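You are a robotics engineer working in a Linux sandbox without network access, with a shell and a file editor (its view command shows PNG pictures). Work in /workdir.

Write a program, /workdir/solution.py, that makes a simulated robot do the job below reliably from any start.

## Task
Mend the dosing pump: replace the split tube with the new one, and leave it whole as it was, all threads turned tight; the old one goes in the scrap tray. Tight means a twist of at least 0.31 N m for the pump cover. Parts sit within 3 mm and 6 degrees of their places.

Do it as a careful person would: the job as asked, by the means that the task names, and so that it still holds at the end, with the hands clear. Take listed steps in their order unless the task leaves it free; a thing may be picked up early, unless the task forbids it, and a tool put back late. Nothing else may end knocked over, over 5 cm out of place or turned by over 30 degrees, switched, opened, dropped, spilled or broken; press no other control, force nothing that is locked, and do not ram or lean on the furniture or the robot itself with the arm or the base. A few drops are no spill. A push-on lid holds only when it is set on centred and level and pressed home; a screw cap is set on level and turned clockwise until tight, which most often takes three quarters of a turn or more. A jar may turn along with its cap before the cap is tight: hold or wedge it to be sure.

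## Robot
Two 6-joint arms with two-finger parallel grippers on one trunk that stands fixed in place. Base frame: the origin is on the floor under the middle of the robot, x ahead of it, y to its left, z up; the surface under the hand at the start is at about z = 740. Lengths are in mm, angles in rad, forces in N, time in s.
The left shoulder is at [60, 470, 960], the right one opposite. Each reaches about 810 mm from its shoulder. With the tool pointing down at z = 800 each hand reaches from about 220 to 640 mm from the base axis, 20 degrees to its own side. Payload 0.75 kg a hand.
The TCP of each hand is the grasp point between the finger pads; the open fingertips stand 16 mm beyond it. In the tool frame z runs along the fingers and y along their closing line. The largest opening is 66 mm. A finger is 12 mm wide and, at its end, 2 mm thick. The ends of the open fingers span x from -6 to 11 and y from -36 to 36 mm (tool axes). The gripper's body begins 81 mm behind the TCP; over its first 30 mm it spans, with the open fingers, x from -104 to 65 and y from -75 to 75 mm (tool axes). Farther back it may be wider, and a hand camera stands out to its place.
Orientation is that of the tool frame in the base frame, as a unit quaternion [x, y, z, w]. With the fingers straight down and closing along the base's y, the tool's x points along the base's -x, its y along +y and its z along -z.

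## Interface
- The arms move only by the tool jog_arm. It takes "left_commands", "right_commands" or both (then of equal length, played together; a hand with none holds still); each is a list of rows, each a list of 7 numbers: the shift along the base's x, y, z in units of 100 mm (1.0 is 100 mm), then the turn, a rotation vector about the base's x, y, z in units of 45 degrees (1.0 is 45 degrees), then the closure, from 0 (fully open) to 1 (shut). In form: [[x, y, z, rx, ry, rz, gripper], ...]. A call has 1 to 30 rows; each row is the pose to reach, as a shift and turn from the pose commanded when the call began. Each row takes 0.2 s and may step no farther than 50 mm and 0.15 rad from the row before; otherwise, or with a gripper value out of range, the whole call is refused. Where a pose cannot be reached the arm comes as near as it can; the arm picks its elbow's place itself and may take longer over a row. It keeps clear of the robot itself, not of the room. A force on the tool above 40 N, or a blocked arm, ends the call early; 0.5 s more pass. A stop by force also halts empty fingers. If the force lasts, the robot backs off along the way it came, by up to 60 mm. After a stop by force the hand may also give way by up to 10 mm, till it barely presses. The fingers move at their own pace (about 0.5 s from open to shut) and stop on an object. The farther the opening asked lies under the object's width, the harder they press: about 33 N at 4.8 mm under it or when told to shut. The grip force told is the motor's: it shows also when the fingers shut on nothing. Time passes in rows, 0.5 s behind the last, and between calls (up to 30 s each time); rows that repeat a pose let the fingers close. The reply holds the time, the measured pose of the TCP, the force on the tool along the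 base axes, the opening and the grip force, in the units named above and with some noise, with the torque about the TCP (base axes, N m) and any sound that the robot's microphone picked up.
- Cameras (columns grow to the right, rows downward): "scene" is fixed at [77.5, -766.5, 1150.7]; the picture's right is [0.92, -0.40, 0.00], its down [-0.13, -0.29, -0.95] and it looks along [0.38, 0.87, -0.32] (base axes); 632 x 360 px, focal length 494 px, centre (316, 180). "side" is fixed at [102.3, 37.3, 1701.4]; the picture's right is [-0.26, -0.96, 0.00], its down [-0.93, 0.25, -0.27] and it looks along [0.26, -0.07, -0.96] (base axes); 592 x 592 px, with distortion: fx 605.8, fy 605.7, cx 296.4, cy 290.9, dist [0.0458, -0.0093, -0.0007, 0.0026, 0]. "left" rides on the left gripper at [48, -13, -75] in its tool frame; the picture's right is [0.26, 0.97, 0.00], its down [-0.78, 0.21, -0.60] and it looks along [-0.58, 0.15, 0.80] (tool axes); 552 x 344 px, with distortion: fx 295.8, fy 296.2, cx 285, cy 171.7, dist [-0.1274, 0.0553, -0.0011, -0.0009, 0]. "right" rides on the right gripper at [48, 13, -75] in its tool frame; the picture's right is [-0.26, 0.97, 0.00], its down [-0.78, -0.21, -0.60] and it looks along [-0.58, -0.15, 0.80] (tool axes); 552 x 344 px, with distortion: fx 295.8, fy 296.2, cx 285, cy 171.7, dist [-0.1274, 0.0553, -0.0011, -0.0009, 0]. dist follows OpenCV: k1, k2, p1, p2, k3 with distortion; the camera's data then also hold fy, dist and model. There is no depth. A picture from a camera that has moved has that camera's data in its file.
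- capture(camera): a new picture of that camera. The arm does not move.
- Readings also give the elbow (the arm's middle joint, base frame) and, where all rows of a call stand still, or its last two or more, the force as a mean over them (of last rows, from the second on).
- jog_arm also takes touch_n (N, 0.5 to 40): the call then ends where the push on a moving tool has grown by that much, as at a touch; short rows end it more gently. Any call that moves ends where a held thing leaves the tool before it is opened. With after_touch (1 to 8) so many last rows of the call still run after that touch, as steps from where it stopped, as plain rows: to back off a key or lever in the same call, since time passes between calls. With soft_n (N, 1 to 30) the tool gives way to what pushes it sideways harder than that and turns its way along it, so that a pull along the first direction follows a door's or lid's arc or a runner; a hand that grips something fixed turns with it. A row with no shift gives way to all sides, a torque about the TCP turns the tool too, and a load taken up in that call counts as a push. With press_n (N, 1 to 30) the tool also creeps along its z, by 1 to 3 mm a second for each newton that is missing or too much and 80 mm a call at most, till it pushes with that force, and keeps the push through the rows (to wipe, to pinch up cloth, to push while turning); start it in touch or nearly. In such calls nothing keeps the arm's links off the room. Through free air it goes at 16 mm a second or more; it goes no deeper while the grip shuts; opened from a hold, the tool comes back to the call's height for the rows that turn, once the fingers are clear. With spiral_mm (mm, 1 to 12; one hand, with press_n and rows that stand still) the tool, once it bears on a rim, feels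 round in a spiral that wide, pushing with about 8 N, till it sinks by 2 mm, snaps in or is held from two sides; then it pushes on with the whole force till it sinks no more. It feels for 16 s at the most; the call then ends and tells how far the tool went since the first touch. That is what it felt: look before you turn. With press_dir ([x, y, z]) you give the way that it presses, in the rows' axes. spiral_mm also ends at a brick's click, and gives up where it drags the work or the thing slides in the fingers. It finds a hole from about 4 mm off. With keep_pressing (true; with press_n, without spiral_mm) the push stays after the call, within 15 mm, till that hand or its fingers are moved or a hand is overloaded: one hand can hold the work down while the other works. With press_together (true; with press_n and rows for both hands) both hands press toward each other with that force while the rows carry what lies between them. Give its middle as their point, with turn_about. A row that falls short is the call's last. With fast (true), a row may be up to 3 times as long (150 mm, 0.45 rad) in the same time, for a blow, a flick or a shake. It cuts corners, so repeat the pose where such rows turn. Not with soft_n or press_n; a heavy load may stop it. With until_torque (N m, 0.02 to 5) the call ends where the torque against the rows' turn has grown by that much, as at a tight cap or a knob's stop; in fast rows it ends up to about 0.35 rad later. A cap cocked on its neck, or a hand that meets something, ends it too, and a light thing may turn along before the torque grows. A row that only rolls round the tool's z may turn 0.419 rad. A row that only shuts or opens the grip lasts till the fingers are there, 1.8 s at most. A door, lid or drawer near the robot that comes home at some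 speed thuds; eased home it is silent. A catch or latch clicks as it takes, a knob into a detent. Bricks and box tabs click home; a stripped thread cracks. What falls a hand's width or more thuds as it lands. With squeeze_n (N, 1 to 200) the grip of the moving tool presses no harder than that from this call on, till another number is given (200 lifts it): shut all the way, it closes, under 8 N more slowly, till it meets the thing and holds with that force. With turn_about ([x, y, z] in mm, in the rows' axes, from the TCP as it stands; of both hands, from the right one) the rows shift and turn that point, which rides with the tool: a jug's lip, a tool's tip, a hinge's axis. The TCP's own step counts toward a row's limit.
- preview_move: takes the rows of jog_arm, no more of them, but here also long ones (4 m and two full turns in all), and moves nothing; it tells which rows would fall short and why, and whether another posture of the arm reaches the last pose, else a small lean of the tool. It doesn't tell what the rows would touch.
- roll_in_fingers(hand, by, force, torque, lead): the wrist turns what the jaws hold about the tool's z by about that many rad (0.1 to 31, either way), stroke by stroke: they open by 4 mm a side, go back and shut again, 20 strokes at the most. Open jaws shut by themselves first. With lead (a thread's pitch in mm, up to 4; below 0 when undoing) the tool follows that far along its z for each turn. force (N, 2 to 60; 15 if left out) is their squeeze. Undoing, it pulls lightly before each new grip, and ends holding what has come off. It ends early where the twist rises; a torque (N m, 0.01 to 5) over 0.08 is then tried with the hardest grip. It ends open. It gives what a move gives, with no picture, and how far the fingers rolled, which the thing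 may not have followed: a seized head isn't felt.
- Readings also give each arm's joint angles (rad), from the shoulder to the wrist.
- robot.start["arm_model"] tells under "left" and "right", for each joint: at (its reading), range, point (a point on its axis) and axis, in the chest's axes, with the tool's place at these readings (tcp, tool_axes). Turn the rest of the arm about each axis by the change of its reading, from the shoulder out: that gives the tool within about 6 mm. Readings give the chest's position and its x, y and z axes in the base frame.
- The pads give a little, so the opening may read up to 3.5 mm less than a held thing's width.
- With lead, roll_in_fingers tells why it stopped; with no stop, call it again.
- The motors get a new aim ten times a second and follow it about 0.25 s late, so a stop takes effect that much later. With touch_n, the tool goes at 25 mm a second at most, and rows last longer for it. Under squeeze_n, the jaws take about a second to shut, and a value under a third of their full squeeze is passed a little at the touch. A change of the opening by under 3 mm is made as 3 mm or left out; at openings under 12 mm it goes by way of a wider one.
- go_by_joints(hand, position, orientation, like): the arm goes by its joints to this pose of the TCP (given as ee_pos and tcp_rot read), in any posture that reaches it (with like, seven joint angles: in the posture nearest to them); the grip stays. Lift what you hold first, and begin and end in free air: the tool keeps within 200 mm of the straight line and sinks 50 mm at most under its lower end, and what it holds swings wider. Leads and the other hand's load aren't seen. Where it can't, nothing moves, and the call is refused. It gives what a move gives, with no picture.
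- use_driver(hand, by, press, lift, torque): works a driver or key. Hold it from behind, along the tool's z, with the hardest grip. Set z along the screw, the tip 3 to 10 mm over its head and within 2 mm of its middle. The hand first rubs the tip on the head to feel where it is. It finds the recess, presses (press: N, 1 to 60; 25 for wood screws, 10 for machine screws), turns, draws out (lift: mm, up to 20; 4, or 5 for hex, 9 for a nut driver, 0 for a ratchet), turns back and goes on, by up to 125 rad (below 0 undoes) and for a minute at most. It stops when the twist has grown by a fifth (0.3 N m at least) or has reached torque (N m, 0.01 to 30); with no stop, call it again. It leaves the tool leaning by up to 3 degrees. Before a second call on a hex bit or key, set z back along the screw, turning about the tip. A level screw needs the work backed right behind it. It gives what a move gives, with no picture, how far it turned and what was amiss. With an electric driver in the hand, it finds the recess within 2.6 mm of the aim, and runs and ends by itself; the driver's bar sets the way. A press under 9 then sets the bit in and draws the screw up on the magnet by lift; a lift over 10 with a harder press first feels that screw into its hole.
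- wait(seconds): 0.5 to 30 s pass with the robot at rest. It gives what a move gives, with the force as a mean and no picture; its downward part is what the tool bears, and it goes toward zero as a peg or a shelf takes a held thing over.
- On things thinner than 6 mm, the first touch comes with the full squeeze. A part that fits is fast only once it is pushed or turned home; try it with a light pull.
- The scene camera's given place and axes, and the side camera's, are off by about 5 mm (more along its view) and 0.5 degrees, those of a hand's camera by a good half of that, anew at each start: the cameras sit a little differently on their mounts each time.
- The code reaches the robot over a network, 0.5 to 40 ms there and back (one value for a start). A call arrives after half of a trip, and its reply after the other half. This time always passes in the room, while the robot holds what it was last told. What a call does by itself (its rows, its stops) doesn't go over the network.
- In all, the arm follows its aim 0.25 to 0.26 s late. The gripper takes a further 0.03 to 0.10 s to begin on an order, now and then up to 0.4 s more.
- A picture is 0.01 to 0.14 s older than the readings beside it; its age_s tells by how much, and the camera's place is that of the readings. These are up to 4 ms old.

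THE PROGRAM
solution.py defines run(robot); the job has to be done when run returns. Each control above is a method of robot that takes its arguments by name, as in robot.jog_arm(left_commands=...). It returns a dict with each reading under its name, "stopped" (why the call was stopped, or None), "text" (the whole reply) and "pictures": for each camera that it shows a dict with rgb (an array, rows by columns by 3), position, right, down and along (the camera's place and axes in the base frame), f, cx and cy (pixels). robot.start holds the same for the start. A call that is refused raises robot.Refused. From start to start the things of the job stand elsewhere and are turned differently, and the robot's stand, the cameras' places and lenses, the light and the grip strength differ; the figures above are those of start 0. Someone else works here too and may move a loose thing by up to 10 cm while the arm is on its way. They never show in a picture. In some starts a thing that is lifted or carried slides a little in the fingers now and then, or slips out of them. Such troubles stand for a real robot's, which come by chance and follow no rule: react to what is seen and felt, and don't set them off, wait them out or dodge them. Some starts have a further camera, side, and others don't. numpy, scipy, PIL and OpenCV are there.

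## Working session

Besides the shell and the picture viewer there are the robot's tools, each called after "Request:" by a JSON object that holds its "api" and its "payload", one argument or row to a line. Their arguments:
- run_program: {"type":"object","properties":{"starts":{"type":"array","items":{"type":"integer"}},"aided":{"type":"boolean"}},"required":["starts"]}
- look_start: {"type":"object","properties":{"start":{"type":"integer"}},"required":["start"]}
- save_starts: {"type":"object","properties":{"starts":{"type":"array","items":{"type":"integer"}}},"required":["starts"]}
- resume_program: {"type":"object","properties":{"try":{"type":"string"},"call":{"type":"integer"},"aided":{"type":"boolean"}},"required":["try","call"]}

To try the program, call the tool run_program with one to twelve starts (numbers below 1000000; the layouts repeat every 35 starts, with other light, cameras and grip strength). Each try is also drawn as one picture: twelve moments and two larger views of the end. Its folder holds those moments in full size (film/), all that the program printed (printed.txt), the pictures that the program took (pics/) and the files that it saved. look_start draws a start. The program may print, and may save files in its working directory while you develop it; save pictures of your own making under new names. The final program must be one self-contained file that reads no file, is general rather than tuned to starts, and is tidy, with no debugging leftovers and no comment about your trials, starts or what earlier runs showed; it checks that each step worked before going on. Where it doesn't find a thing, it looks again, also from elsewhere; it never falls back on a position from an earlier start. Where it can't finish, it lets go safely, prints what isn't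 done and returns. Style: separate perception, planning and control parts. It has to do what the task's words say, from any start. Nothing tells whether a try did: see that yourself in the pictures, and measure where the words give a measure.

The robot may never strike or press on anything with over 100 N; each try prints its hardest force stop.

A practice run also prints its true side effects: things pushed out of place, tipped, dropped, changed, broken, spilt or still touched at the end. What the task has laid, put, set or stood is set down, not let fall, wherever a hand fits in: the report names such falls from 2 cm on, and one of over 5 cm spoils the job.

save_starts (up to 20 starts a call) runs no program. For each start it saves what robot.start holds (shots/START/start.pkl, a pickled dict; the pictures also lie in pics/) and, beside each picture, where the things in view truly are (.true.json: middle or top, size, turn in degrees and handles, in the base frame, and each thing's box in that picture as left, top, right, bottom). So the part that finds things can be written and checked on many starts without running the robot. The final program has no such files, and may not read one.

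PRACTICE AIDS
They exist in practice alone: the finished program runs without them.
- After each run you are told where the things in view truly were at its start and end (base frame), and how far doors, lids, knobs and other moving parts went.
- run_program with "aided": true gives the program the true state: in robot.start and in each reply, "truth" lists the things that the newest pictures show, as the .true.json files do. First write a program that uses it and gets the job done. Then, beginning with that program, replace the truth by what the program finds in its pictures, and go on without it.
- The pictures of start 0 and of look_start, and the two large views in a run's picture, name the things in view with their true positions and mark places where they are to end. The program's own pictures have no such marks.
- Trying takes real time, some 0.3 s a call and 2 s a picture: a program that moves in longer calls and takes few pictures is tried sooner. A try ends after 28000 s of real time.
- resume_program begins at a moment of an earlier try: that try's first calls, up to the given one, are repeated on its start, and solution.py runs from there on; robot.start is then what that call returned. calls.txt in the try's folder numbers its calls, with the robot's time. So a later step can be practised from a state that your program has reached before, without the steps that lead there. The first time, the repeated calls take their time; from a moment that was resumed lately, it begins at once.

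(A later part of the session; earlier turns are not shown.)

```bash
cd /workdir && cat src/3_planning.py src/4_control.py
```

```text
# =============================================================================
# Planning
# =============================================================================

WRIST = 199.7           # from the TCP back to the middle of the wrist
SPAN_LIMIT = 600.0      # from the shoulder to the wrist, with the elbow still bent
ROLL_LIMIT = 2.95

Choice = namedtuple("Choice", "arm hold half_turn")


def wrist_of(tool):
    return tool[:3, 3] - WRIST * tool[:3, 2]


class Kinematics:
    """The joints of one arm."""

    def __init__(self, start, side):
        model = start["arm_model"][side]
        self.used = [index for index, axis in enumerate(model["axis"]) if np.any(axis)]
        self.zero, self.ranges = np.array(model["at"])[self.used], np.array(model["range"])[self.used]
        self.points = np.array(model["point"])[self.used] + start["chest position"]
        self.axes = unit(np.array(model["axis"])[self.used])
        self.tool = pose(np.add(model["tcp"], start["chest position"]),
                         Rotation.from_matrix(np.transpose(model["tool_axes"])).as_matrix())
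        self.shoulder = self.points[1]
        self.outward = np.sign(self.shoulder[1])

    def chain(self, joints):
        """The tool's pose, and each joint's axis with a point on it."""
        m, axes, points = np.eye(4), [], []
        for point, axis, rotation in zip(self.points, self.axes, turn(self.axes * (joints - self.zero)[:, None])):
            axes.append(m[:3, :3] @ axis)
            points.append(apply(m, point))
            m = m @ pose(point - rotation @ point, rotation)
        return m @ self.tool, np.array(axes), np.array(points)

    def forward(self, joints):
        return self.chain(joints)[0]

    def refine(self, goal, joints):
        """The joint angles for a pose near that of the given ones."""
        for _ in range(40):
            tool, axes, points = self.chain(joints)
            error = np.r_[goal[:3, 3] - tool[:3, 3], WRIST * rotvec(goal @ inverse(tool))]
            jacobian = np.c_[np.cross(axes, tool[:3, 3] - points), WRIST * axes].T
            step = np.linalg.solve(jacobian.T @ jacobian + 2 * np.eye(6), jacobian.T @ error)
            joints = joints + step / max(1, np.abs(step).max() / 0.3)
            joints[2] = max(joints[2], 0.24)
            if np.abs(step).max() < 5e-5:
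                break
        return joints

    def solve(self, goal, joints):
        for waypoint in self.path(self.forward(joints), goal, 200, 0.8):
            joints = self.refine(waypoint, joints)
        return joints

    def sag(self, joints):
        """How far the arm's weight bends each joint away from its command."""
        tool, _, points = self.chain(joints)
        outward = unit((wrist_of(tool) - self.shoulder) * (1, 1, 0))
        to_tool, to_wrist = (tool[:3, 3] - points) @ outward, (wrist_of(tool) - points) @ outward
        return -1e-3 * ((0, 0.03, 0.018, 0, 0, 0) * to_wrist + (0, 0.01, 0.01, 0, 0.03, 0) * to_tool
                        + (0, 0, 0, 0, 2, 0))

    def lean_and_yaw(self, tool):
        """The tool's lean, and its yaw counted so that no path leads through the roll joint's stop."""
        lean, yaw = lean_and_yaw(tool @ pose(rotation=TOOL_DOWN))
        x, y, _ = wrist_of(tool) - self.shoulder
        heading = np.arctan2(y, x)
        return lean, heading + wrap(yaw - heading)

    def path(self, start, goal, step=30, angle=0.12):
        """Poses that lead the wrist along a straight line."""
        (lean, yaw), (last_lean, last_yaw) = self.lean_and_yaw(start), self.lean_and_yaw(goal)
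        way, tipping = wrist_of(goal) - wrist_of(start), length(last_lean - lean)
        count = int(max((length(way) + WRIST * tipping) / step, (tipping + abs(last_yaw - yaw)) / angle)) + 1
        poses = []
        for t in np.linspace(0, 1, count + 1)[1:]:
            tool = aim((0, 0, 0), yaw + t * (last_yaw - yaw), lean + t * (last_lean - lean))
            poses.append(moved(tool, wrist_of(start) + t * way - wrist_of(tool)))
        return poses

    def roll_of(self, joints):
        """The last joint's angle, counted clockwise from above."""
        return joints[5] * np.sign(self.axes[5] @ self.tool[:3, 2])

    def span(self, tool):
        return length(wrist_of(tool) - self.shoulder)

    def within_reach(self, tool):
        """The pose, leaning outward by as little as lets the arm reach it."""
        axis = unit(np.cross(tool[:3, 3] - self.shoulder, (0, 0, 1)))
        for _ in range(200):
            if self.span(tool) <= SPAN_LIMIT:
                break
            tool = pivoted(tool, 0.004 * axis, tool[:3, 3])
        return tool

    def allows(self, tool):
        tool = self.within_reach(tool)
        joints = self.solve(tool, self.zero)
        margin = np.minimum(joints - self.ranges[:, 0], self.ranges[:, 1] - joints)
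        return margin.min() > 0.2 and length(self.forward(joints)[:3, 3] - tool[:3, 3]) < 1


def hand_clearance(scene, part, tool):
    """How near the opened hand comes to the table and to everything but the part."""
    points = apply(tool, hand_points(part.opening))
    return min([points[:, 2].min() - TABLE_Z] + [
        other.shape.clearance(apply(inverse(m), points))
        for other, m in scene.poses.items() if other is not part and other not in scene.mounted])


def awkwardness(arm, scene, part, tool):
    """A cost for an arm that is stretched or folded, and for a hand that has no room."""
    span = arm.kinematics.span(moved(tool, (0, 0, 30)))
    crowding = max(2 - hand_clearance(scene, part, tool), 0)
    return (max(span - 550, 310 - span, 0) / 30) ** 2 + span / 2000 + 2 * crowding


def plan_hold(arms, scene, part, target=None, former=None):
    """The arm, and the tool's pose in the part's frame, that take a part where it is and bring it to a target.

    The tool may lean about its closing line to gain reach or room, best with the camera on the upper side.
    A twofold part may be taken for its half turn. A former choice stands unless another is clearly better.
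    """
    halves = (0, np.pi) if part.twofold and target is not None and not scene.is_on_pump(part) else (0,)
    options = []
    for arm, half, yaw, lean in product(arms, halves, part.grips, np.radians(np.arange(-25, 50, 5))):
        hold = aim(part.handle, yaw) @ pose(rotation=turn((0, lean, 0)))
        tools = [scene.poses[part] @ lifted(0, half) @ hold] + ([] if target is None else [target @ hold])
        if max(map(arm.kinematics.span, tools)) < SPAN_LIMIT + 15:
            cost = (lean / (0.35 if lean > 0 else 0.18)) ** 2 + sum(awkwardness(arm, scene, part, m) for m in tools)
            cost -= former is not None and arm is former.arm and not half and np.allclose(hold, former.hold)
            options.append((cost, tools, Choice(arm, hold, half)))
    for _, tools, choice in sorted(options, key=lambda option: option[0]):
        if all(map(choice.arm.kinematics.allows, tools)):
            return choice
    raise Setback(f"no hand can move the {part.name}")


def plan_spot(arm, scene, room, radius, spare=0.0):
    """A free place on the near part of the table for a round thing, if possible leaving room for a spare radius."""
    span = length(table_grid(TABLE_Z + 40 + WRIST) - arm.kinematics.shoulder)
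    ahead = TABLE_GRID[..., 0] - scene.poses[SCRAP_TRAY][0, 3]
    allowed = (span > 250) & (span < 550) & (ahead > -112) & (ahead < 15) & (room > 15)
    places, room = TABLE_GRID[allowed][::3], room[allowed][::3]
    if not (room > radius - 6).any():
        return None
    left_over = np.minimum(room, length(places[:, None] - places) - radius).max(1) - spare
    margin = np.minimum(np.minimum(room - radius, np.maximum(left_over, 0)), 25)
    return places[np.argmax(margin - 0.03 * length(places - scene.poses[PUMP][:2, 3]) - 0.03 * ahead[allowed][::3])]


def plan_parking(arm, scene, part, place):
    """A held part's pose at a place, turned so that the hand keeps toward the robot and the pump."""
    options, grip = [], yaw_of(inverse(arm.load_pose) @ pose(rotation=TOOL_DOWN))
    for yaw in np.radians((0, 90, 180, 270)):
        target = upright((*place, TABLE_Z - part.foot), yaw - grip)
        tool = arm.tool_for(target)
        extent = (apply(tool, GRIPPER_BODY)[:, :2] * (1, arm.kinematics.outward)).max(0).sum()
        options.append((awkwardness(arm, scene, part, tool) + extent / 30 + 50 * (not arm.kinematics.allows(tool)), target))
    return min(options, key=lambda option: option[0])[1]


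def plan_way_in(part, hold):
    """The poses in the pump's frame that lead a part into its place; it is lined up at the first.

    The tube's block has little room between its guides. It goes in with one end low, slides
    against the guide on that side, and only then comes level. The cover's thread is a little
    short of a full turn, so it is set on slightly ahead.
    """
    if part is ROTOR:
        return [lifted(23), lifted(12), lifted(-4)]
    if part is COVER:
        return [lifted(10, -0.12), lifted(0, -0.12)]
    high = np.sign(hold[0, 0])
    tipped = pivoted(lifted(0, 0.03 * high), (0, -0.12 * high, 0), part.handle * (1, 1, 0))
    return [moved(tipped, (0, 0, 14)), moved(tipped, (0, 0, 5.5)), moved(tipped, (-6 * high, 0, 5.5)),
            pose((-4 * high, 0, -1)), lifted(-2)]


def plan_wing_grip(arm, cover, direction):
    """The tool's pose on the cover's wing that leaves the wrist the longest turn (1: to undo)."""
    tools = [arm.kinematics.within_reach(cover @ aim(COVER.handle, yaw)) for yaw in COVER.grips]
    rolls = [arm.kinematics.roll_of(arm.kinematics.solve(tool, arm.kinematics.zero)) for tool in tools]
    return tools[np.argmax([direction * roll if abs(roll) < ROLL_LIMIT else -np.inf for roll in rolls])]


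def plan_undo_stroke(wound, stroke):
    """How far to undo the cover in one grip, given how far it is wound on and how far the wrist goes.

    A loose cover that is let go catches its thread again and then jams if turned further back.
    So the last stroke leads from well inside the thread to beyond its end.
    """
    if wound < 0.2:
        return 0.0
    return wound + 0.6 if stroke > wound + 0.6 else min(stroke, wound - 1.2)


def plan_views(arms, near):
    """Arms and tool poses that look down on the table, those with the best view of a point first."""
    spots = [np.array(spot) for spot in product((230, 330, 430), range(-480, 481, 120))]
    spots.sort(key=lambda spot: length((spot + (90, 0) - near[:2]) * (1.5, 1)))
    views = []
    for x, y in spots:
        arm = min(arms, key=lambda arm: arm.kinematics.span(aim((x, y, 1000))))
        if 250 < arm.kinematics.span(aim((x, y, 1000))) - 60:
            views.append((arm, arm.kinematics.within_reach(aim((x, y, 1000)))))
    return views


# =============================================================================
# Control
# =============================================================================

# How far a joint's command can lead the joint before its friction gives way.
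PLAY = np.array([3.5, 12.5, 7.5, 1.5, 1.5, 5.0]) / 1000
STIFFNESS = 1.7         # N for each mm that the command lies below the hand
FRICTION = 8.0          # N: an upward force beyond this is more than the joints' friction
ROWS_PER_CALL = 26


class Link:
    """The robot and its latest readings."""

    def __init__(self, robot):
        self.robot, self.readings = robot, dict(robot.start)

    def call(self, name, **arguments):
        try:
            reply = getattr(self.robot, name)(**arguments)
        except self.robot.Refused as refusal:
            raise Setback(f"the robot refused a call ({refusal})") from refusal
        self.readings.update(reply)
        return reply


class Arm:
    """One arm with its gripper and camera.

    The joints sag and stick, so moves are planned on the joints' commands with both allowed for.
    """

    def __init__(self, link, side):
        self.link, self.side = link, side
        self.kinematics = Kinematics(link.readings, side)
        self.reading_errors = np.zeros(6)
        self.closure = 0.0
        self.load = self.load_pose = None
        self.assume_command(np.zeros(6))
        data = link.readings["pictures"][side]
        axes = Rotation.from_matrix(np.transpose([data["right"], data["down"], data["along"]]))
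        nominal = inverse(self.pose) @ pose(data["position"], axes.as_matrix())
        self.mount = calibrate_mount(data, nominal, self.opening)

    # ---- readings

    def reading(self, name):
        return self.link.readings[f"{self.side}_{name}"]

    @property
    def joints(self):
        return np.array(self.reading("joint angles"))[self.kinematics.used]

    @property
    def opening(self):
        return self.reading("width")

    @property
    def pose(self):
        read = pose(self.reading("ee_pos"), Rotation.from_quat(self.reading("tcp_rot")).as_matrix())
        forward = self.kinematics.forward
        return forward(self.joints + self.reading_errors) @ inverse(forward(self.joints)) @ read

    @property
    def rolled(self):
        return self.kinematics.roll_of(self.joints)

    @property
    def push(self):
        """The force with which the hand bears down, friction included."""
        return self.reading("ft_force")[2]

    @property
    def twist(self):
        """The torque against a clockwise roll, friction included."""
        return -self.pose[:3, 2] @ self.reading("moment")

    def look(self):
        data = self.link.call("capture", camera=self.side)["pictures"][self.side]
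        tool = inverse(self.mount)
        fingers = placed_fingers(BLADES, tool, self.opening) + placed_fingers(KNUCKLES, tool, self.opening)
        return Picture(data, self.pose @ self.mount, fingers)

    def level(self, seen, height):
        """Corrects the joints' readings by a thing that stands level at a known height.

        Returns what that does to the poses seen from here.
        """
        before = self.pose
        _, axes, points = self.kinematics.chain(self.joints + self.reading_errors)
        jacobian = np.c_[axes[:, :2], np.cross(axes, seen[:3, 3] - points)[:, 2]].T
        error = np.r_[-lean_and_yaw(seen)[0][:2], height - seen[2, 3]] + jacobian @ self.reading_errors
        gain = np.square((0, 0.01, 0.01, 0.03, 0.03, 0))[:, None] * jacobian.T
        noise = np.diag(np.square((0.002, 0.002, 1.5)))
        self.reading_errors = gain @ np.linalg.solve(jacobian @ gain + noise, error)
        return self.pose @ inverse(before)

    # ---- commands

    def assume_command(self, slack):
        """Reckons the commanded pose from the readings and from how far the command leads each joint."""
        self.slack = slack
        self.command = self.kinematics.forward(self.joints + self.kinematics.sag(self.joints) + slack)

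    def commanded_joints(self):
        return self.kinematics.refine(self.command, self.joints)

    def strain(self):
        return self.commanded_joints() - self.joints - self.kinematics.sag(self.joints)

    def send(self, commands, rest=1, **options):
        """Plays commanded poses, the last one some rows longer; returns why it stopped early, if it did."""
        commands = commands + commands[-1:] * rest
        for first in range(0, len(commands), ROWS_PER_CALL):
            batch, strain = commands[first:first + ROWS_PER_CALL], self.strain()
            rows = [np.r_[(m[:3, 3] - self.command[:3, 3]) / 100, rotvec(m @ inverse(self.command)) / (np.pi / 4),
                          self.closure].tolist() for m in batch]
            stopped = self.link.call("jog_arm", **{f"{self.side}_commands": rows}, **options)["stopped"]
            if stopped:
                self.assume_command(np.zeros(6))
            else:
                self.command = batch[-1]
                self.slack = np.clip(self.slack + self.strain() - strain, -PLAY, PLAY)
            if self.load and self.opening < self.load.width / 2:
                name, self.load = self.load.name, None
                raise Setback(f"the {name} slipped out of the fingers")
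            if stopped:
                return stopped
        return None

    def go(self, goal, **options):
        """One move to a pose, which ends within a few millimetres of it."""
        kinematics, joints = self.kinematics, self.joints
        actual = joints + self.reading_errors
        change = kinematics.solve(goal @ inverse(self.pose) @ kinematics.forward(actual), actual) - actual
        taut = self.commanded_joints() + np.where(np.abs(change) > 0.0009, np.sign(change) * PLAY - self.slack, 0)
        start = kinematics.forward(taut)
        end = kinematics.forward(taut + change + kinematics.sag(joints + change) - kinematics.sag(joints))
        return self.send([start] + kinematics.path(start, end), **options)

    def travel(self, goal):
        """A move through free air."""
        stopped = self.go(self.kinematics.within_reach(goal))
        self.assume_command(self.slack)
        if stopped:
            raise Setback(f"the {self.side} arm was {stopped}")

    def rise(self, height):
        self.travel(moved(self.pose, (0, 0, height)))

    def settle(self, goal, tolerance, tries=5):
        """Repeats the move till the readings agree with the goal, or the hand bears on something."""
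        goal = self.kinematics.within_reach(goal)
        for _ in range(tries):
            shift, angle = goal[:3, 3] - self.pose[:3, 3], rotvec(goal @ inverse(self.pose))
            if max(length(shift[:2]), abs(shift[2]) / 2, 80 * length(angle)) < tolerance:
                return
            if self.go(goal):
                raise Setback(f"the {self.side} hand met something")
            if self.push > 1.5 * FRICTION:
                return self.relax()

    def press(self, force):
        """Bears down with about a force."""
        for _ in range(4):
            if self.push > force - 3 or self.send([moved(self.command, (0, 0, (self.push - force) / STIFFNESS))]):
                return

    def relax(self):
        """Stops pressing on whatever the hand bears on."""
        for _ in range(3):
            if self.push > FRICTION / 2:
                self.send([moved(self.command, (0, 0, self.push / STIFFNESS))])

    def wiggle(self, centre):
        """Rocks and twists the tool about a point, which frees a held thing that binds."""
        self.send([pivoted(self.command, (0.05 * np.cos(t), 0.05 * np.sin(t), 0.07 * np.sin(1.5 * t)), centre)
                   for t in np.linspace(0, 4 * np.pi, 19)] + [self.command])

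    def lower(self, height):
        """Goes straight down till it bears on something, which is expected with the TCP at a height.

        The joints' friction can feel like a touch, so an early one counts only if the hand is held up.
        """
        for _ in range(6):
            before = self.pose[2, 3]
            self.go(moved(self.pose, (0, 0, -7)))
            if self.pose[2, 3] > before - 2.5:
                self.relax()
                break
            depths = np.arange(5, max(self.pose[2, 3] - height + 30, 10), 5)
            self.send([moved(self.command, (0, 0, -depth)) for depth in depths], touch_n=6)
            if self.pose[2, 3] < height + 7:
                break

    def roll(self, angle, pitch=0.0, step=0.14, **options):
        """Turns the tool about its own axis, counter-clockwise from above, along a thread of that pitch."""
        angles = np.linspace(0, angle, int(abs(angle) / step) + 2)[1:]
        return self.send([self.command @ lifted(-pitch * a / (2 * np.pi), -a) for a in angles], **options)

    def open(self, width=FULL_OPENING):
        self.load = None
        if abs(self.opening - width) > 2:
            self.closure = 1 - width / FULL_OPENING
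            self.send([self.command], rest=3)

    def close_on(self, part, part_pose):
        """Shuts the fingers; tells whether they hold the part."""
        self.closure = 1.0
        self.send([self.command], rest=4)
        if abs(self.opening - part.width) < 3:
            self.load, self.load_pose = part, part.clamped(inverse(self.pose) @ part_pose)
        return self.load is part

    def assume_load_level(self):
        """Pressed on something level, a held thing pivots in the fingers and lies flat."""
        load, closing = self.pose @ self.load_pose, self.pose[:3, 1]
        flat_load = pivoted(load, -closing * (lean_and_yaw(load)[0] @ closing), apply(load, self.load.middle))
        self.load_pose = inverse(self.pose) @ flat_load

    def tool_for(self, load_target):
        return load_target @ inverse(self.load_pose)
```

```bash
cd /workdir && cat src/5_job.py
```

```text
# =============================================================================
# The job
# =============================================================================

LOOKOUT = pose((25, 0, -65))    # from a grip back to where the camera sees the whole part
HOVER = pose((0, 0, -24))       # from a grip back to where the fingers are just clear
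FARTHER = pose((40, 0, -90))    # from a view back to a wider one
SEATING_FORCE = {NEW_TUBE: 12, ROTOR: 10, COVER: 6}
PINCH_FORCE = 25                # N to push the rotor's rollers past the tube
TWIST = 0.45                    # N m beyond the wrist's friction; tight is 0.31


class Job:
    def __init__(self, robot):
        link = Link(robot)
        self.arms = [Arm(link, side) for side in ("left", "right")]
        self.scene = Scene()
        self.arm = None
        self.choices = {}
        self.wound = THREAD_TURN    # how far the cover is screwed on

    # ---- getting about

    def rest(self, arm):
        if arm.pose[2, 3] < 930:
            arm.rise(950 - arm.pose[2, 3])
        arm.travel(aim((300, arm.kinematics.outward * 350, 1030)))

    def use(self, arm):
        """Makes an arm the working one; the other keeps out of its way."""
        if arm is not self.arm:
            self.rest(next(other for other in self.arms if other is not arm))
            self.arm = arm
        if not arm.load:
            arm.open()

    def arms_by_reach(self, part):
        """Both arms, first the one that is nearer to a part."""
        above = aim(self.scene.poses[part][:3, 3])
        return sorted(self.arms, key=lambda arm: arm.kinematics.span(above) - 12 * (arm is self.arm))

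    def move(self, goal):
        """Takes the working hand up, over everything known, and down to a pose."""
        arm = self.arm
        if self.scene.poses:
            hanging = 20 + (arm.load.handle[2] - arm.load.foot if arm.load else 16)
            safe = self.scene.top(without=arm.load) + hanging
            if arm.pose[2, 3] < safe - 5:
                arm.rise(safe - arm.pose[2, 3])
            if goal[2, 3] < safe - 5:
                arm.travel(moved(goal, (0, 0, safe - goal[2, 3])))
        arm.travel(goal)

    # ---- looking

    def look(self):
        """A picture from the working hand; what it holds is measured anew in it."""
        arm, picture = self.arm, self.arm.look()
        if arm.load:
            self.scene.put(arm.load, arm.pose @ arm.load_pose)
            self.scene.refine_held(picture, arm.load, arm.pose)
            arm.load_pose = inverse(arm.pose) @ self.scene.poses[arm.load]
        return picture

    def locate(self, part, near=None):
        """Looks over the table from one place after another till a part is found."""
        near = self.scene.poses[part][:3, 3] if near is None else near
        for arm, view in plan_views([self.arm] if self.arm and self.arm.load else self.arms, near)[:12]:
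            self.use(arm)
            self.move(view)
            if self.scene.find(self.look(), part):
                return
        raise Setback(f"the {part.name} is not to be seen")

    def look_from(self, view, part):
        """Brings the camera to a pose in a part's frame and measures the part from there."""
        arm = self.arm
        for _ in range(4):
            before = self.scene.poses[part]
            self.use(arm)
            self.move(before @ view)
            picture = self.look()
            if not self.scene.find(picture, part):
                self.move(before @ view @ FARTHER)
                if not self.scene.find(self.look(), part):
                    self.locate(part)
            elif length(apply(before, part.middle) - apply(self.scene.poses[part], part.middle)) < 25:
                return picture
        raise Setback(f"the {part.name} does not stay in view")

    def view_pump(self, view):
        """Measures the pump from a pose in its frame, and levels the working arm by it."""
        picture = self.look_from(view, PUMP)
        correction = self.arm.level(self.scene.poses[PUMP], PUMP_Z)
        self.scene.put(PUMP, correction @ self.scene.poses[PUMP])
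        picture.camera = correction @ picture.camera
        return picture

    def view_room(self, arm):
        """Maps the free table on an arm's side, and looks out for the tall pack there."""
        scene, outward = self.scene, arm.kinematics.outward
        self.use(arm)
        for ahead, aside in ((-125, 360), (-165, 280)):
            self.move(aim((scene.poses[SCRAP_TRAY][0, 3] + ahead, scene.poses[PUMP][1, 3] + aside * outward, 1040)))
            picture = self.look()
            scene.accept(PACK, scene.fits_anywhere(picture, PACK), share=0.85)
        return scene.room(picture)

    def offset_in_pump(self, part):
        """Looks at a part and at the pump below it; returns the part's pose in the pump's frame."""
        picture = self.look()
        if not (self.scene.refine_pump(picture) if self.arm.load else self.scene.find(picture, PUMP)):
            raise Setback("the pump is not where it was")
        if not (part is self.arm.load or self.scene.find(picture, part)):
            raise Setback(f"the {part.name} is not where it was")
        return self.scene.in_pump(part)

    def view_cover(self, direction):
        """Measures the cover on the pump from above the grip for a turn, and how far it has truly turned."""
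        scene, expected = self.scene, self.scene.in_pump(COVER)
        self.use(self.arms_by_reach(PUMP)[0])
        grip = plan_wing_grip(self.arm, scene.poses[COVER], direction)
        picture = self.view_pump(inverse(scene.poses[PUMP]) @ grip @ LOOKOUT)
        if not scene.find_cover_on_pump(picture, THREAD_START * np.clip(1 - self.wound / THREAD_TURN, 0, 1)):
            raise Setback("the cover is not on the pump")
        self.wound -= wrap(yaw_of(scene.in_pump(COVER)) - yaw_of(expected))

    # ---- handling

    def grasp(self, part, hold):
        """Closes the last few centimetres on a part and grips it."""
        arm, poses = self.arm, self.scene.poses
        arm.open(part.opening)
        hover = poses[part] @ hold @ HOVER
        arm.settle(hover, 2.0, tries=3)
        if length(arm.pose[:3, 3] - hover[:3, 3]) > 15:
            raise Setback(f"the hand is held off the {part.name}")
        if not self.scene.refine(self.look(), part):
            raise Setback(f"the {part.name} is not where it was")
        arm.settle(poses[part] @ hold, 1.0, tries=4)
        if not arm.close_on(part, poses[part]):
            raise Setback(f"the fingers missed the {part.name}")

    def choose_hold(self, part, target):
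        """Picks the arm and the hold for a part; with no target the working arm stays."""
        arms = [self.arm] if target is None else self.arms
        choice = self.choices[part] = plan_hold(arms, self.scene, part, target, self.choices.get(part))
        self.scene.put(part, self.scene.poses[part] @ lifted(0, choice.half_turn))
        self.use(choice.arm)
        return choice.hold

    def take(self, part, target=None):
        """Grips a part in a way that suits its target."""
        scene = self.scene
        for _ in range(4):
            hold = self.choose_hold(part, target)
            before = scene.poses[part]
            if part in scene.mounted:
                picture = self.view_pump(scene.in_pump(part) @ hold @ LOOKOUT)
                scene.unmount(part)
                if not scene.find(picture, part):
                    continue
            else:
                self.look_from(hold @ LOOKOUT, part)
            change = inverse(before) @ scene.poses[part]
            if length(change[:3, 3]) < 25 and length(rotvec(change)) < 0.2:
                return self.grasp(part, hold)
        raise Setback(f"the {part.name} keeps moving")

    def release(self):
        arm = self.arm
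        self.scene.put(arm.load, arm.pose @ arm.load_pose)
        arm.open(arm.load.opening)
        arm.rise(30)

    def set_down(self, target):
        """Sets the held part down by touch; tells whether its place was free."""
        arm = self.arm
        height = arm.tool_for(target)[2, 3]
        arm.go(arm.tool_for(moved(target, (0, 0, 27))))
        arm.lower(height)
        if arm.pose[2, 3] > height + 14:
            return False
        self.release()
        return True

    def put_aside(self, part, room, spare=0.0):
        for _ in range(3):
            place = plan_spot(self.arm, self.scene, room, part.radius, spare)
            if place is None:
                break
            room = np.minimum(room, length(TABLE_GRID - place) - part.radius)
            target = plan_parking(self.arm, self.scene, part, place)
            self.move(self.arm.tool_for(moved(target, (0, 0, 50))))
            self.look()
            if self.set_down(target):
                return
        raise Setback(f"there is no place for the {part.name}")

    def shed(self, tube):
        """The rollers pinch the tube, so it rises with the rotor.

        Just clear of the shaft the rotor is tipped and twisted; the ring then holds the tube back, and it drops.
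        """
        arm, scene = self.arm, self.scene
        scene.unmount(tube)
        sense = np.sign(arm.rolled)
        arm.settle(self.tool_at(lifted(23)), 1.2, tries=3)
        for attempt in range(4):
            tipped = pose((0, 0, 23), turn((0.13 + 0.03 * attempt, 0, 0)))
            arm.settle(self.tool_at(tipped), 1.5, tries=2)
            for angle in (0.55 * sense, -0.3 * sense, 0):
                arm.go(arm.kinematics.within_reach(self.tool_at(tipped @ lifted(0, angle))))
            if not scene.hangs_on_rotor(self.look(), tube):
                return arm.go(moved(arm.pose, (0, 0, 20)))
        raise Setback(f"the {tube.name} sticks to the rotor")

    def tool_at(self, offset):
        """The tool's pose that brings the held part to a pose in the pump's frame."""
        return self.arm.tool_for(self.scene.poses[PUMP] @ offset)

    def lower_into_pump(self, part):
        """Lines the held part up over its place and lowers it; starts again where it catches."""
        arm = self.arm
        self.move(self.tool_at(lifted(48)))
        self.offset_in_pump(part)
        arm.settle(self.tool_at(lifted(35)), 1.5, tries=2)
        self.offset_in_pump(part)
        for _ in range(5):
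            gate, *way = plan_way_in(part, inverse(arm.load_pose))
            for _ in range(3):
                arm.settle(self.tool_at(gate), 0.7, tries=4)
                if fits(part, inverse(gate) @ self.offset_in_pump(part), 3, slack=1):
                    break
            for offset in way:
                arm.go(self.tool_at(offset))
                if arm.push > FRICTION and arm.pose[2, 3] > self.tool_at(offset)[2, 3] + 9:
                    break
            else:
                arm.press(SEATING_FORCE[part])
            if part is COVER:
                arm.assume_load_level()
            if sits(part, self.offset_in_pump(part)):
                return
        raise Setback(f"the {part.name} does not go into its place")

    def work_rotor_home(self):
        """The rollers bind on the tube in the last millimetres, so the rotor is rocked under a growing push."""
        for force in (SEATING_FORCE[ROTOR], PINCH_FORCE):
            self.arm.press(force)
            self.arm.wiggle(self.scene.poses[PUMP][:3, 3])

    def centre_in_place(self, part):
        """Shifts and turns the held part within the play that it has in its place."""
        for _ in range(2):
            offset, pump = self.offset_in_pump(part), self.scene.poses[PUMP]
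            if is_centred(offset, 1.3, 2.0):
                return
            error = upright(offset[:3, 3] * (1, 1, 0), yaw_of(offset))
            self.arm.go(pump @ inverse(pump @ error) @ self.arm.pose)

    def install(self, part):
        """Puts a part in its place, and takes it again if letting go has shifted it."""
        scene = self.scene
        scene.unmount(part)
        for _ in range(3):
            if self.arm.load is not part:
                self.view_pump(self.choose_hold(part, scene.poses[PUMP]) @ LOOKOUT)
                self.take(part, scene.poses[PUMP])
            if not (scene.is_on_pump(part) and sits(part, self.offset_in_pump(part))):
                self.lower_into_pump(part)
            if part is ROTOR:
                self.work_rotor_home()
            self.arm.relax()
            if part is not COVER:
                self.centre_in_place(part)
            hold = inverse(self.arm.load_pose)
            self.release()
            self.arm.open()
            self.arm.travel(scene.poses[part] @ hold @ LOOKOUT)
            offset = self.offset_in_pump(part)
            if not sits(part, offset, doubt=1.2):
                raise Setback(f"the {part.name} does not sit in its place")
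            if part is COVER or is_centred(offset, 2.0, 3.5) and offset[2, 3] < 3.5:
                break
        scene.mounted.append(part)

    def grip_wing(self, direction):
        """Grips the cover for a turn (1: to undo); returns how far the wrist can then go."""
        arm, cover = self.arm, self.scene.poses[COVER]
        self.grasp(COVER, inverse(cover) @ plan_wing_grip(arm, cover, direction))
        return ROLL_LIMIT + direction * arm.rolled

    def turn_cover(self, angle, **options):
        """Turns the gripped cover under a light push; tells whether the turn was stopped."""
        arm, start = self.arm, self.arm.rolled
        arm.send([moved(arm.command, (0, 0, -4))])
        stopped = arm.roll(angle, PITCH, **options)
        self.wound += arm.rolled - start
        arm.assume_load_level()
        return bool(stopped)

    def lift_cover(self):
        """Tries the gripped cover with a light pull; tells whether it came off."""
        arm, low = self.arm, self.arm.pose
        self.scene.unmount(COVER)
        self.wound = max(self.wound, 1.0)
        for _ in range(3):
            if arm.pose[2, 3] < low[2, 3] + 14 and arm.push > -1.5 * FRICTION:
                arm.go(arm.kinematics.within_reach(moved(low, (0, 0, 20))))
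        if self.offset_in_pump(COVER)[2, 3] > THREAD_START + 6:
            self.wound = 0.0
            return True
        arm.settle(low, 2.0, tries=3)
        return False

    def unscrew_cover(self):
        """Undoes the cover, and ends with it in the fingers."""
        for _ in range(7):
            self.view_cover(1)
            angle = plan_undo_stroke(self.wound, self.grip_wing(1))
            limit = 1.2 if self.wound > 0.9 * THREAD_TURN else 0.4
            jammed = angle > 0 and self.turn_cover(angle, until_torque=limit)
            self.arm.relax()
            if (jammed or self.wound < 0.2) and self.lift_cover():
                return
            self.release()
        raise Setback("the cover does not come off")

    def pull_tight(self, friction):
        """Builds up the twist in small steps; tells whether the cover stands it without turning on."""
        firm = 0
        for _ in range(14):
            self.arm.roll(-0.018, rest=2)
            twist = self.arm.twist - friction
            firm += twist > 0.8 * TWIST
            if twist > TWIST or firm == 4:
                return True
        return False

    # ---- the steps

    def survey(self):
        poses = self.scene.poses
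        self.locate(PUMP, near=np.array([430, 0]))
        for arm in sorted(self.arms, key=lambda arm: arm is not self.arm):
            self.use(arm)
            x, y, _ = poses[PUMP][:3, 3]
            self.view_pump(inverse(poses[PUMP]) @ aim((x - 70, y + 95 * arm.kinematics.outward, 980)))
        for part, side in ((SCRAP_TRAY, -1), (NEW_TUBE, 1)):
            self.locate(part, near=apply(poses[PUMP], (-150 * side, -30, 0)))

    def remove_cover(self):
        room = self.view_room(self.arms_by_reach(COVER)[0])
        if self.scene.is_on_pump(COVER):
            self.unscrew_cover()
        else:
            self.take(COVER)
        self.put_aside(COVER, room, spare=ROTOR.radius)

    def remove_rotor(self, tube=OLD_TUBE):
        for arm in self.arms_by_reach(ROTOR):
            room = self.view_room(arm)
            if plan_spot(arm, self.scene, room, ROTOR.radius + 4) is not None:
                break
        self.take(ROTOR)
        if self.scene.is_on_pump(ROTOR):
            self.shed(tube)
        self.put_aside(ROTOR, room)

    def scrap_old_tube(self):
        poses = self.scene.poses

        def target():
            return facing(poses[SCRAP_TRAY], poses[OLD_TUBE]) @ pose((0, 29, 4))

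        self.take(OLD_TUBE, target())
        self.arm.go(moved(self.arm.pose, (0, 0, 30)))
        self.look_from(inverse(poses[SCRAP_TRAY]) @ self.arm.tool_for(moved(target(), (0, 0, 110))), SCRAP_TRAY)
        self.arm.travel(self.arm.tool_for(moved(target(), (0, 0, 45))))
        if not self.set_down(target()):
            raise Setback("the split tube does not go into the scrap tray")
        picture = self.look_from(inverse(poses[SCRAP_TRAY]) @ moved(self.arm.pose, (0, 0, 80)), SCRAP_TRAY)
        if not (self.scene.find(picture, OLD_TUBE) and self.scene.is_scrapped(OLD_TUBE)):
            raise Setback("the split tube does not lie in the scrap tray")

    def fit_rotor(self):
        """Fits the rotor; where that has dislodged the tube, both are done again."""
        if NEW_TUBE not in self.scene.mounted:
            if self.scene.is_on_pump(ROTOR):
                self.remove_rotor(NEW_TUBE)
            self.install(NEW_TUBE)
        self.install(ROTOR)
        self.scene.unmount(NEW_TUBE)
        if not (self.scene.refine(self.look(), NEW_TUBE) and sits(NEW_TUBE, self.scene.in_pump(NEW_TUBE), doubt=4)):
            raise Setback("the new tube has left its place")
        self.scene.mounted.append(NEW_TUBE)

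    def close_cover(self):
        if COVER not in self.scene.mounted:
            if self.scene.is_on_pump(COVER):
                self.unscrew_cover()
            self.wound = 0.0
            self.install(COVER)
        tight = False
        for _ in range(6):
            self.view_cover(-1)
            self.arm.roll(-0.1, rest=2)
            friction = np.clip(self.arm.twist, 0.05, 0.3)
            tight = self.turn_cover(-self.grip_wing(-1), step=0.08, until_torque=0.3) and self.pull_tight(friction)
            self.arm.relax()
            self.release()
            if tight or self.wound > 1.6 * THREAD_TURN:
                break
        if not (tight and self.wound > 0.6 * THREAD_TURN):
            self.scene.unmount(COVER)
            self.wound = min(self.wound, THREAD_TURN)
            raise Setback("the cover does not run on its thread")

    # ---- running

    def let_go(self):
        """Frees the working hand without letting anything fall."""
        arm = self.arm
        if arm and arm.load:
            arm.relax()
            arm.lower(TABLE_Z + arm.load.handle[2] - arm.load.foot)
            self.release()
        elif arm:
            arm.open(min(max(arm.opening, 34), FULL_OPENING))
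            arm.rise(30)

    def attempt(self, step):
        for _ in range(4):
            try:
                step()
                return True
            except Setback as setback:
                print(f"Setback: {setback}.")
                try:
                    self.let_go()
                except Setback as further:
                    print(f"Setback: {further}.")
        return False

    def run(self):
        steps = [("find the parts", self.survey),
                 ("take the cover off", self.remove_cover),
                 ("take the rotor out", self.remove_rotor),
                 ("put the split tube in the scrap tray", self.scrap_old_tube),
                 ("fit the new tube", lambda: self.install(NEW_TUBE)),
                 ("fit the rotor", self.fit_rotor),
                 ("screw the cover on tight", self.close_cover)]
        while steps and self.attempt(steps[0][1]):
            print(f"Done: {steps.pop(0)[0]}.")
        for name, _ in steps:
            print(f"Not done: {name}.")
        if self.arm:
            self.attempt(lambda: self.rest(self.arm))


def fits(part, offset, height, slack):
    """Whether a part's pose in the pump's frame is centred, level and no higher than given."""
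    aside = max(length(offset[:2, 3]), abs(apply(offset, part.handle * (1, 1, 0))[0]))
    return aside < slack and offset[2, 3] < height and tilt_of(offset) < np.radians(1.5 * slack)


def sits(part, offset, doubt=0.0):
    """Whether a part is seen down in its place; the cover lies loose on its thread, the rotor on its shaft."""
    height, slack = {NEW_TUBE: (3.2, 2.4), ROTOR: (7.0, 4.0), COVER: (THREAD_START + 2.4, 2.4)}[part]
    return fits(part, offset, height + doubt, slack + doubt / 2)


def is_centred(offset, aside, degrees):
    """Whether a part that sits in its place is near the middle of its play."""
    return length(offset[:2, 3]) < aside and abs(yaw_of(offset)) < np.radians(degrees)


def run(robot):
    Job(robot).run()
```

```bash
cd /workdir && cat dev.py lg.sh ed.py && ls runs 2>/dev/null | tail -5; ls
```

```text
# ======================= dev only =======================
import pickle, time, traceback
np.set_printoptions(suppress=True,precision=2,linewidth=200)
import builtins
OUT=[]
def print(*a):
    OUT.append(' '.join(str(x) for x in a))
    if OUT[-1].startswith(('Setback','Not done','END','Traceback')): builtins.print(OUT[-1][-600:])
TRUTH={}; LOG=[]; MOVES=[]; FITS=[]; N=[0]; SEEN=[{}]; JOB=[None]; T0=time.time()
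NAMES={PACK:'detergent pack',PUMP:'dosing pump',SCRAP_TRAY:'scrap tray',OLD_TUBE:'split tube',NEW_TUBE:'new tube',ROTOR:'pump rotor',COVER:'pump cover'}
def true_pose(part,T):
    t=T.get(NAMES[part])
    if not t: return None
    dz,dy={PACK:(83,0),PUMP:(18,15),SCRAP_TRAY:(-15,0),OLD_TUBE:(-15,27.1),NEW_TUBE:(-15,27.1),ROTOR:(-18,0),COVER:(-42.5,0)}[part]
    return upright(np.add(t['centre'],(0,0,dz)),np.radians(t['yaw']))@pose((0,dy,0))
def say(m):
    l,y=lean_and_yaw(m); return '(%.1f %.1f %.1f|%.1f %.1f %.1f)'%(*m[:3,3],*np.degrees([l[0],l[1],y]))
def saytool(m): return say(m@pose(rotation=TOOL_DOWN))
def tsay(part):
    t=SEEN[0].get(NAMES[part]); 
    return 'T'+say(true_pose(part,SEEN[0])).split('|')[0].replace('.0','')+'|t%d y%d)'%(t['tilt'],t['yaw']) if t else 'T-'
def trel(part):
    a,b=true_pose(PUMP,TRUTH),true_pose(part,TRUTH)
    if a is None or b is None: return ''
    r=inverse(a)@b; return 'T(%.0f %.0f %.0f|t%d y%.0f)'%(*r[:3,3],TRUTH[NAMES[part]]['tilt'],np.degrees(yaw_of(r)))
def wrapm(cls,name):
    def deco(f):
        old=getattr(cls,name); setattr(cls,name,lambda self,*a,**k:f(old,self,*a,**k)); return f
    return deco
@wrapm(Link,'call')
def _(old,self,name,**k):
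    r=old(self,name,**k); N[0]+=1
    if name=='capture':
        SEEN[0]={t['name']:t for t in r.get('truth',[]) if 'centre' in t}; TRUTH.update(SEEN[0])
    extra=[l for l in r['text'].split('\n') if l and not l.startswith(('left_','right_','chest','time_s','left joints','right joints','stopped','picture','truth','stops so far'))]
    if r.get('stopped'): print(f'[{N[0]}] STOP',r['stopped'][:60] if 'as much as was asked' in r['stopped'] and N[0]>70 else r['stopped'][:400])
    if extra and name!='capture': print(f'[{N[0]}] TEXT',extra)
    return r
@wrapm(Arm,'look')
def _(old,self):
    p=old(self); p.n=N[0]; j=JOB[0]
    LOG.append(dict(n=N[0],side=self.side,camera=p.camera,mount=self.mount,opening=self.opening,truth=SEEN[0],poses={k.name:v for k,v in j.scene.poses.items()},mounted=[k.name for k in j.scene.mounted],load=self.load and self.load.name,joints=self.joints,errors=self.reading_errors,data={k:v for k,v in self.link.readings['pictures'][self.side].items() if k!='rgb'}))
    return p
@wrapm(Arm,'send')
def _(old,self,commands,rest=1,**k):
    a=(self.side,self.commanded_joints(),self.joints,self.slack.copy())
    try: return old(self,commands,rest,**k)
    finally: MOVES.append(a+(self.commanded_joints(),self.joints,self.link.readings['stopped'],len(commands),self.load and self.load.name,N[0],self.reading('ft_force'),self.reading('moment'),self.kinematics.sag(self.joints)-self.kinematics.sag(a[2])))
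def show(arm,tag):
    print(f'[{N[0]}] {tag} {arm.side[0]}',saytool(arm.pose),'s%d'%arm.kinematics.span(arm.pose),'F',*np.round(arm.reading('ft_force')).astype(int),'M',*arm.reading('moment'),'tw%.2f'%arm.twist,'w',arm.opening)
@wrapm(Arm,'settle')
def _(old,self,goal,tol,tries=5):
    n=N[0]; old(self,goal,tol,tries); g=self.kinematics.within_reach(goal)
    print('   settle',N[0]-n,'tol',tol,(g[:3,3]-self.pose[:3,3]).round(1),np.degrees(length(rotvec(g@inverse(self.pose)))).round(1))
for _n in ('close_on','roll','lower','press'):
    @wrapm(Arm,_n)
    def _(old,self,*a,_n=_n,**k):
        r=old(self,*a,**k); show(self,_n); return r
@wrapm(Arm,'level')
def _(old,self,seen,h):
    r=old(self,seen,h); print('   level',self.side,(self.reading_errors*1000).round()); return r
@wrapm(Scene,'fit')
def _(old,self,picture,part,guess,search,frame=None):
    f=old(self,picture,part,guess,search,frame); FITS.append((picture.n,part.name,guess,search and tuple(search),frame,tuple(f)))
    if search is HUNG: print('      hung %.2f/%d c%.2f'%(f.share,f.edges,f.colour),say(inverse(self.poses[PUMP])@f.pose))
    return f
VERBOSE=[True]
@wrapm(Job,'offset_in_pump')
def _(old,self,part):
    VERBOSE[0]=False; n=len(FITS)
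    try: r=old(self,part)
    finally: VERBOSE[0]=True
    print(f'[{N[0]}] rel {part.name}',say(r),trel(part),*['%.2f'%f[5][2] for f in FITS[n:]],'F',*np.round(self.arm.reading('ft_force')).astype(int)); return r
@wrapm(Scene,'hangs_on_rotor')
def _(old,self,*a):
    r=old(self,*a); print('   hangs',r,'rotor',say(self.in_pump(ROTOR)),trel(ROTOR),'tube',trel(OLD_TUBE)); return r
@wrapm(Scene,'fits_anywhere')
def _(old,self,picture,part):
    v=VERBOSE[0]; VERBOSE[0]=False; r=old(self,picture,part); VERBOSE[0]=v
    if part is not PACK: print(f'   anywhere{picture.n} {part.name}',*['%.2f/%d c%.2f %s'%(f.share,f.edges,f.colour,say(f.pose)) for f in sorted(r,key=lambda f:-f.share)[:2]],tsay(part))
    return r
@wrapm(Scene,'accept')
def _(old,self,part,fits,**k):
    r=old(self,part,fits,**k)
    if (VERBOSE[0] or not r) and (r or part is not PACK): print(f'   fit{N[0]} {part.name}',*['%.2f/%d c%.2f'%(f.share,f.edges,f.colour) for f in fits[:3]],say(self.poses[part]) if r else 'NOT SEEN',tsay(part))
    return r
_spot=plan_spot
def plan_spot(arm,scene,room,*a):
    r=_spot(arm,scene,room,*a); print('   spot',r,r is not None and 'room %.0f'%room[np.unravel_index(length(TABLE_GRID-r).argmin(),room.shape)]); return r
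_plan=plan_hold
def plan_hold(arms,scene,part,target,former):
    c=_plan(arms,scene,part,target,former); arm,hold,h=c; print('   plan',part.name,arm.side,saytool(hold),'half' if h else '',[int(arm.kinematics.span(p@hold)) for p in (scene.poses[part]@lifted(0,h),target) if p is not None]); return c
def run(robot):
    try:
        JOB[0]=Job(robot); print('mounts',[a.mount[:3,3] for a in JOB[0].arms]); JOB[0].run()
    except Exception: print(traceback.format_exc())
    finally:
        pickle.dump(dict(log=LOG,moves=MOVES,fits=FITS),open('log.pkl','wb')); print('END',N[0],'calls',JOB[0].arms[0].link.readings['time_s'],'s; cpu',round(time.process_time()),*[p.name+trel(p) for p in (NEW_TUBE,ROTOR)])
        open('dev.txt','w').write('\n'.join(OUT)+'\n')
#!/bin/bash
# lg.sh run [grep -v pattern]
grep -v "${2:-settle\|level\|   fit}" /workdir/runs/$1/dev.txt | sed 's/STOP stopped in row \([0-9]*\).*as much as was asked.*/STOP row \1/; s/-0\.0/0.0/g' | cut -c1-165
class F:
    def __init__(s,n):
        import glob; s.p=glob.glob(f'/workdir/src/{n}_*.py')[0] if isinstance(n,int) else n; s.s=open(s.p).read()
    def r(s,a,b):
        assert s.s.count(a)==1,(s.s.count(a),a); s.s=s.s.replace(a,b); return s
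    def between(s,a,b,new):
        i=s.s.index(a); j=s.s.index(b,i) if b else len(s.s); s.s=s.s[:i]+new+s.s[j:]; return s
    def __enter__(s): return s
    def __exit__(s,e,*a):
        if e is None: open(s.p,'w').write(s.s)
037_start31
037_start33
037_start34
037_start4
037_start48
__pycache__
ba.py
ba2.py
ba3.py
ba4.py
build.sh
cand.pkl
cov.py
cov2.py
cov3.py
cov4.py
ctl.py
dbg.py
dev.py
ds.pkl
ds.py
e1.py
ed.py
ev.py
exp
f1.py
f2.py
f3.pkl
f3.py
f4.py
f5.py
f6.py
fing.py
fr.py
fr2.py
fz.py
kin.py
lay.py
lg.sh
models.py
mont.py
mounts.pkl
mv.py
pf.pkl
pf.py
pics
pp.sh
prog.py
reach.py
rect.py
runs
shots
solution.py
src
st.py
start0
summ.py
t1.py
t2.py
t3.py
t4.py
tools.py
tq.py
tri.py
tri2.py
v
views.pkl
views2.pkl
vis.py
vis_old.py
zoom.py
```

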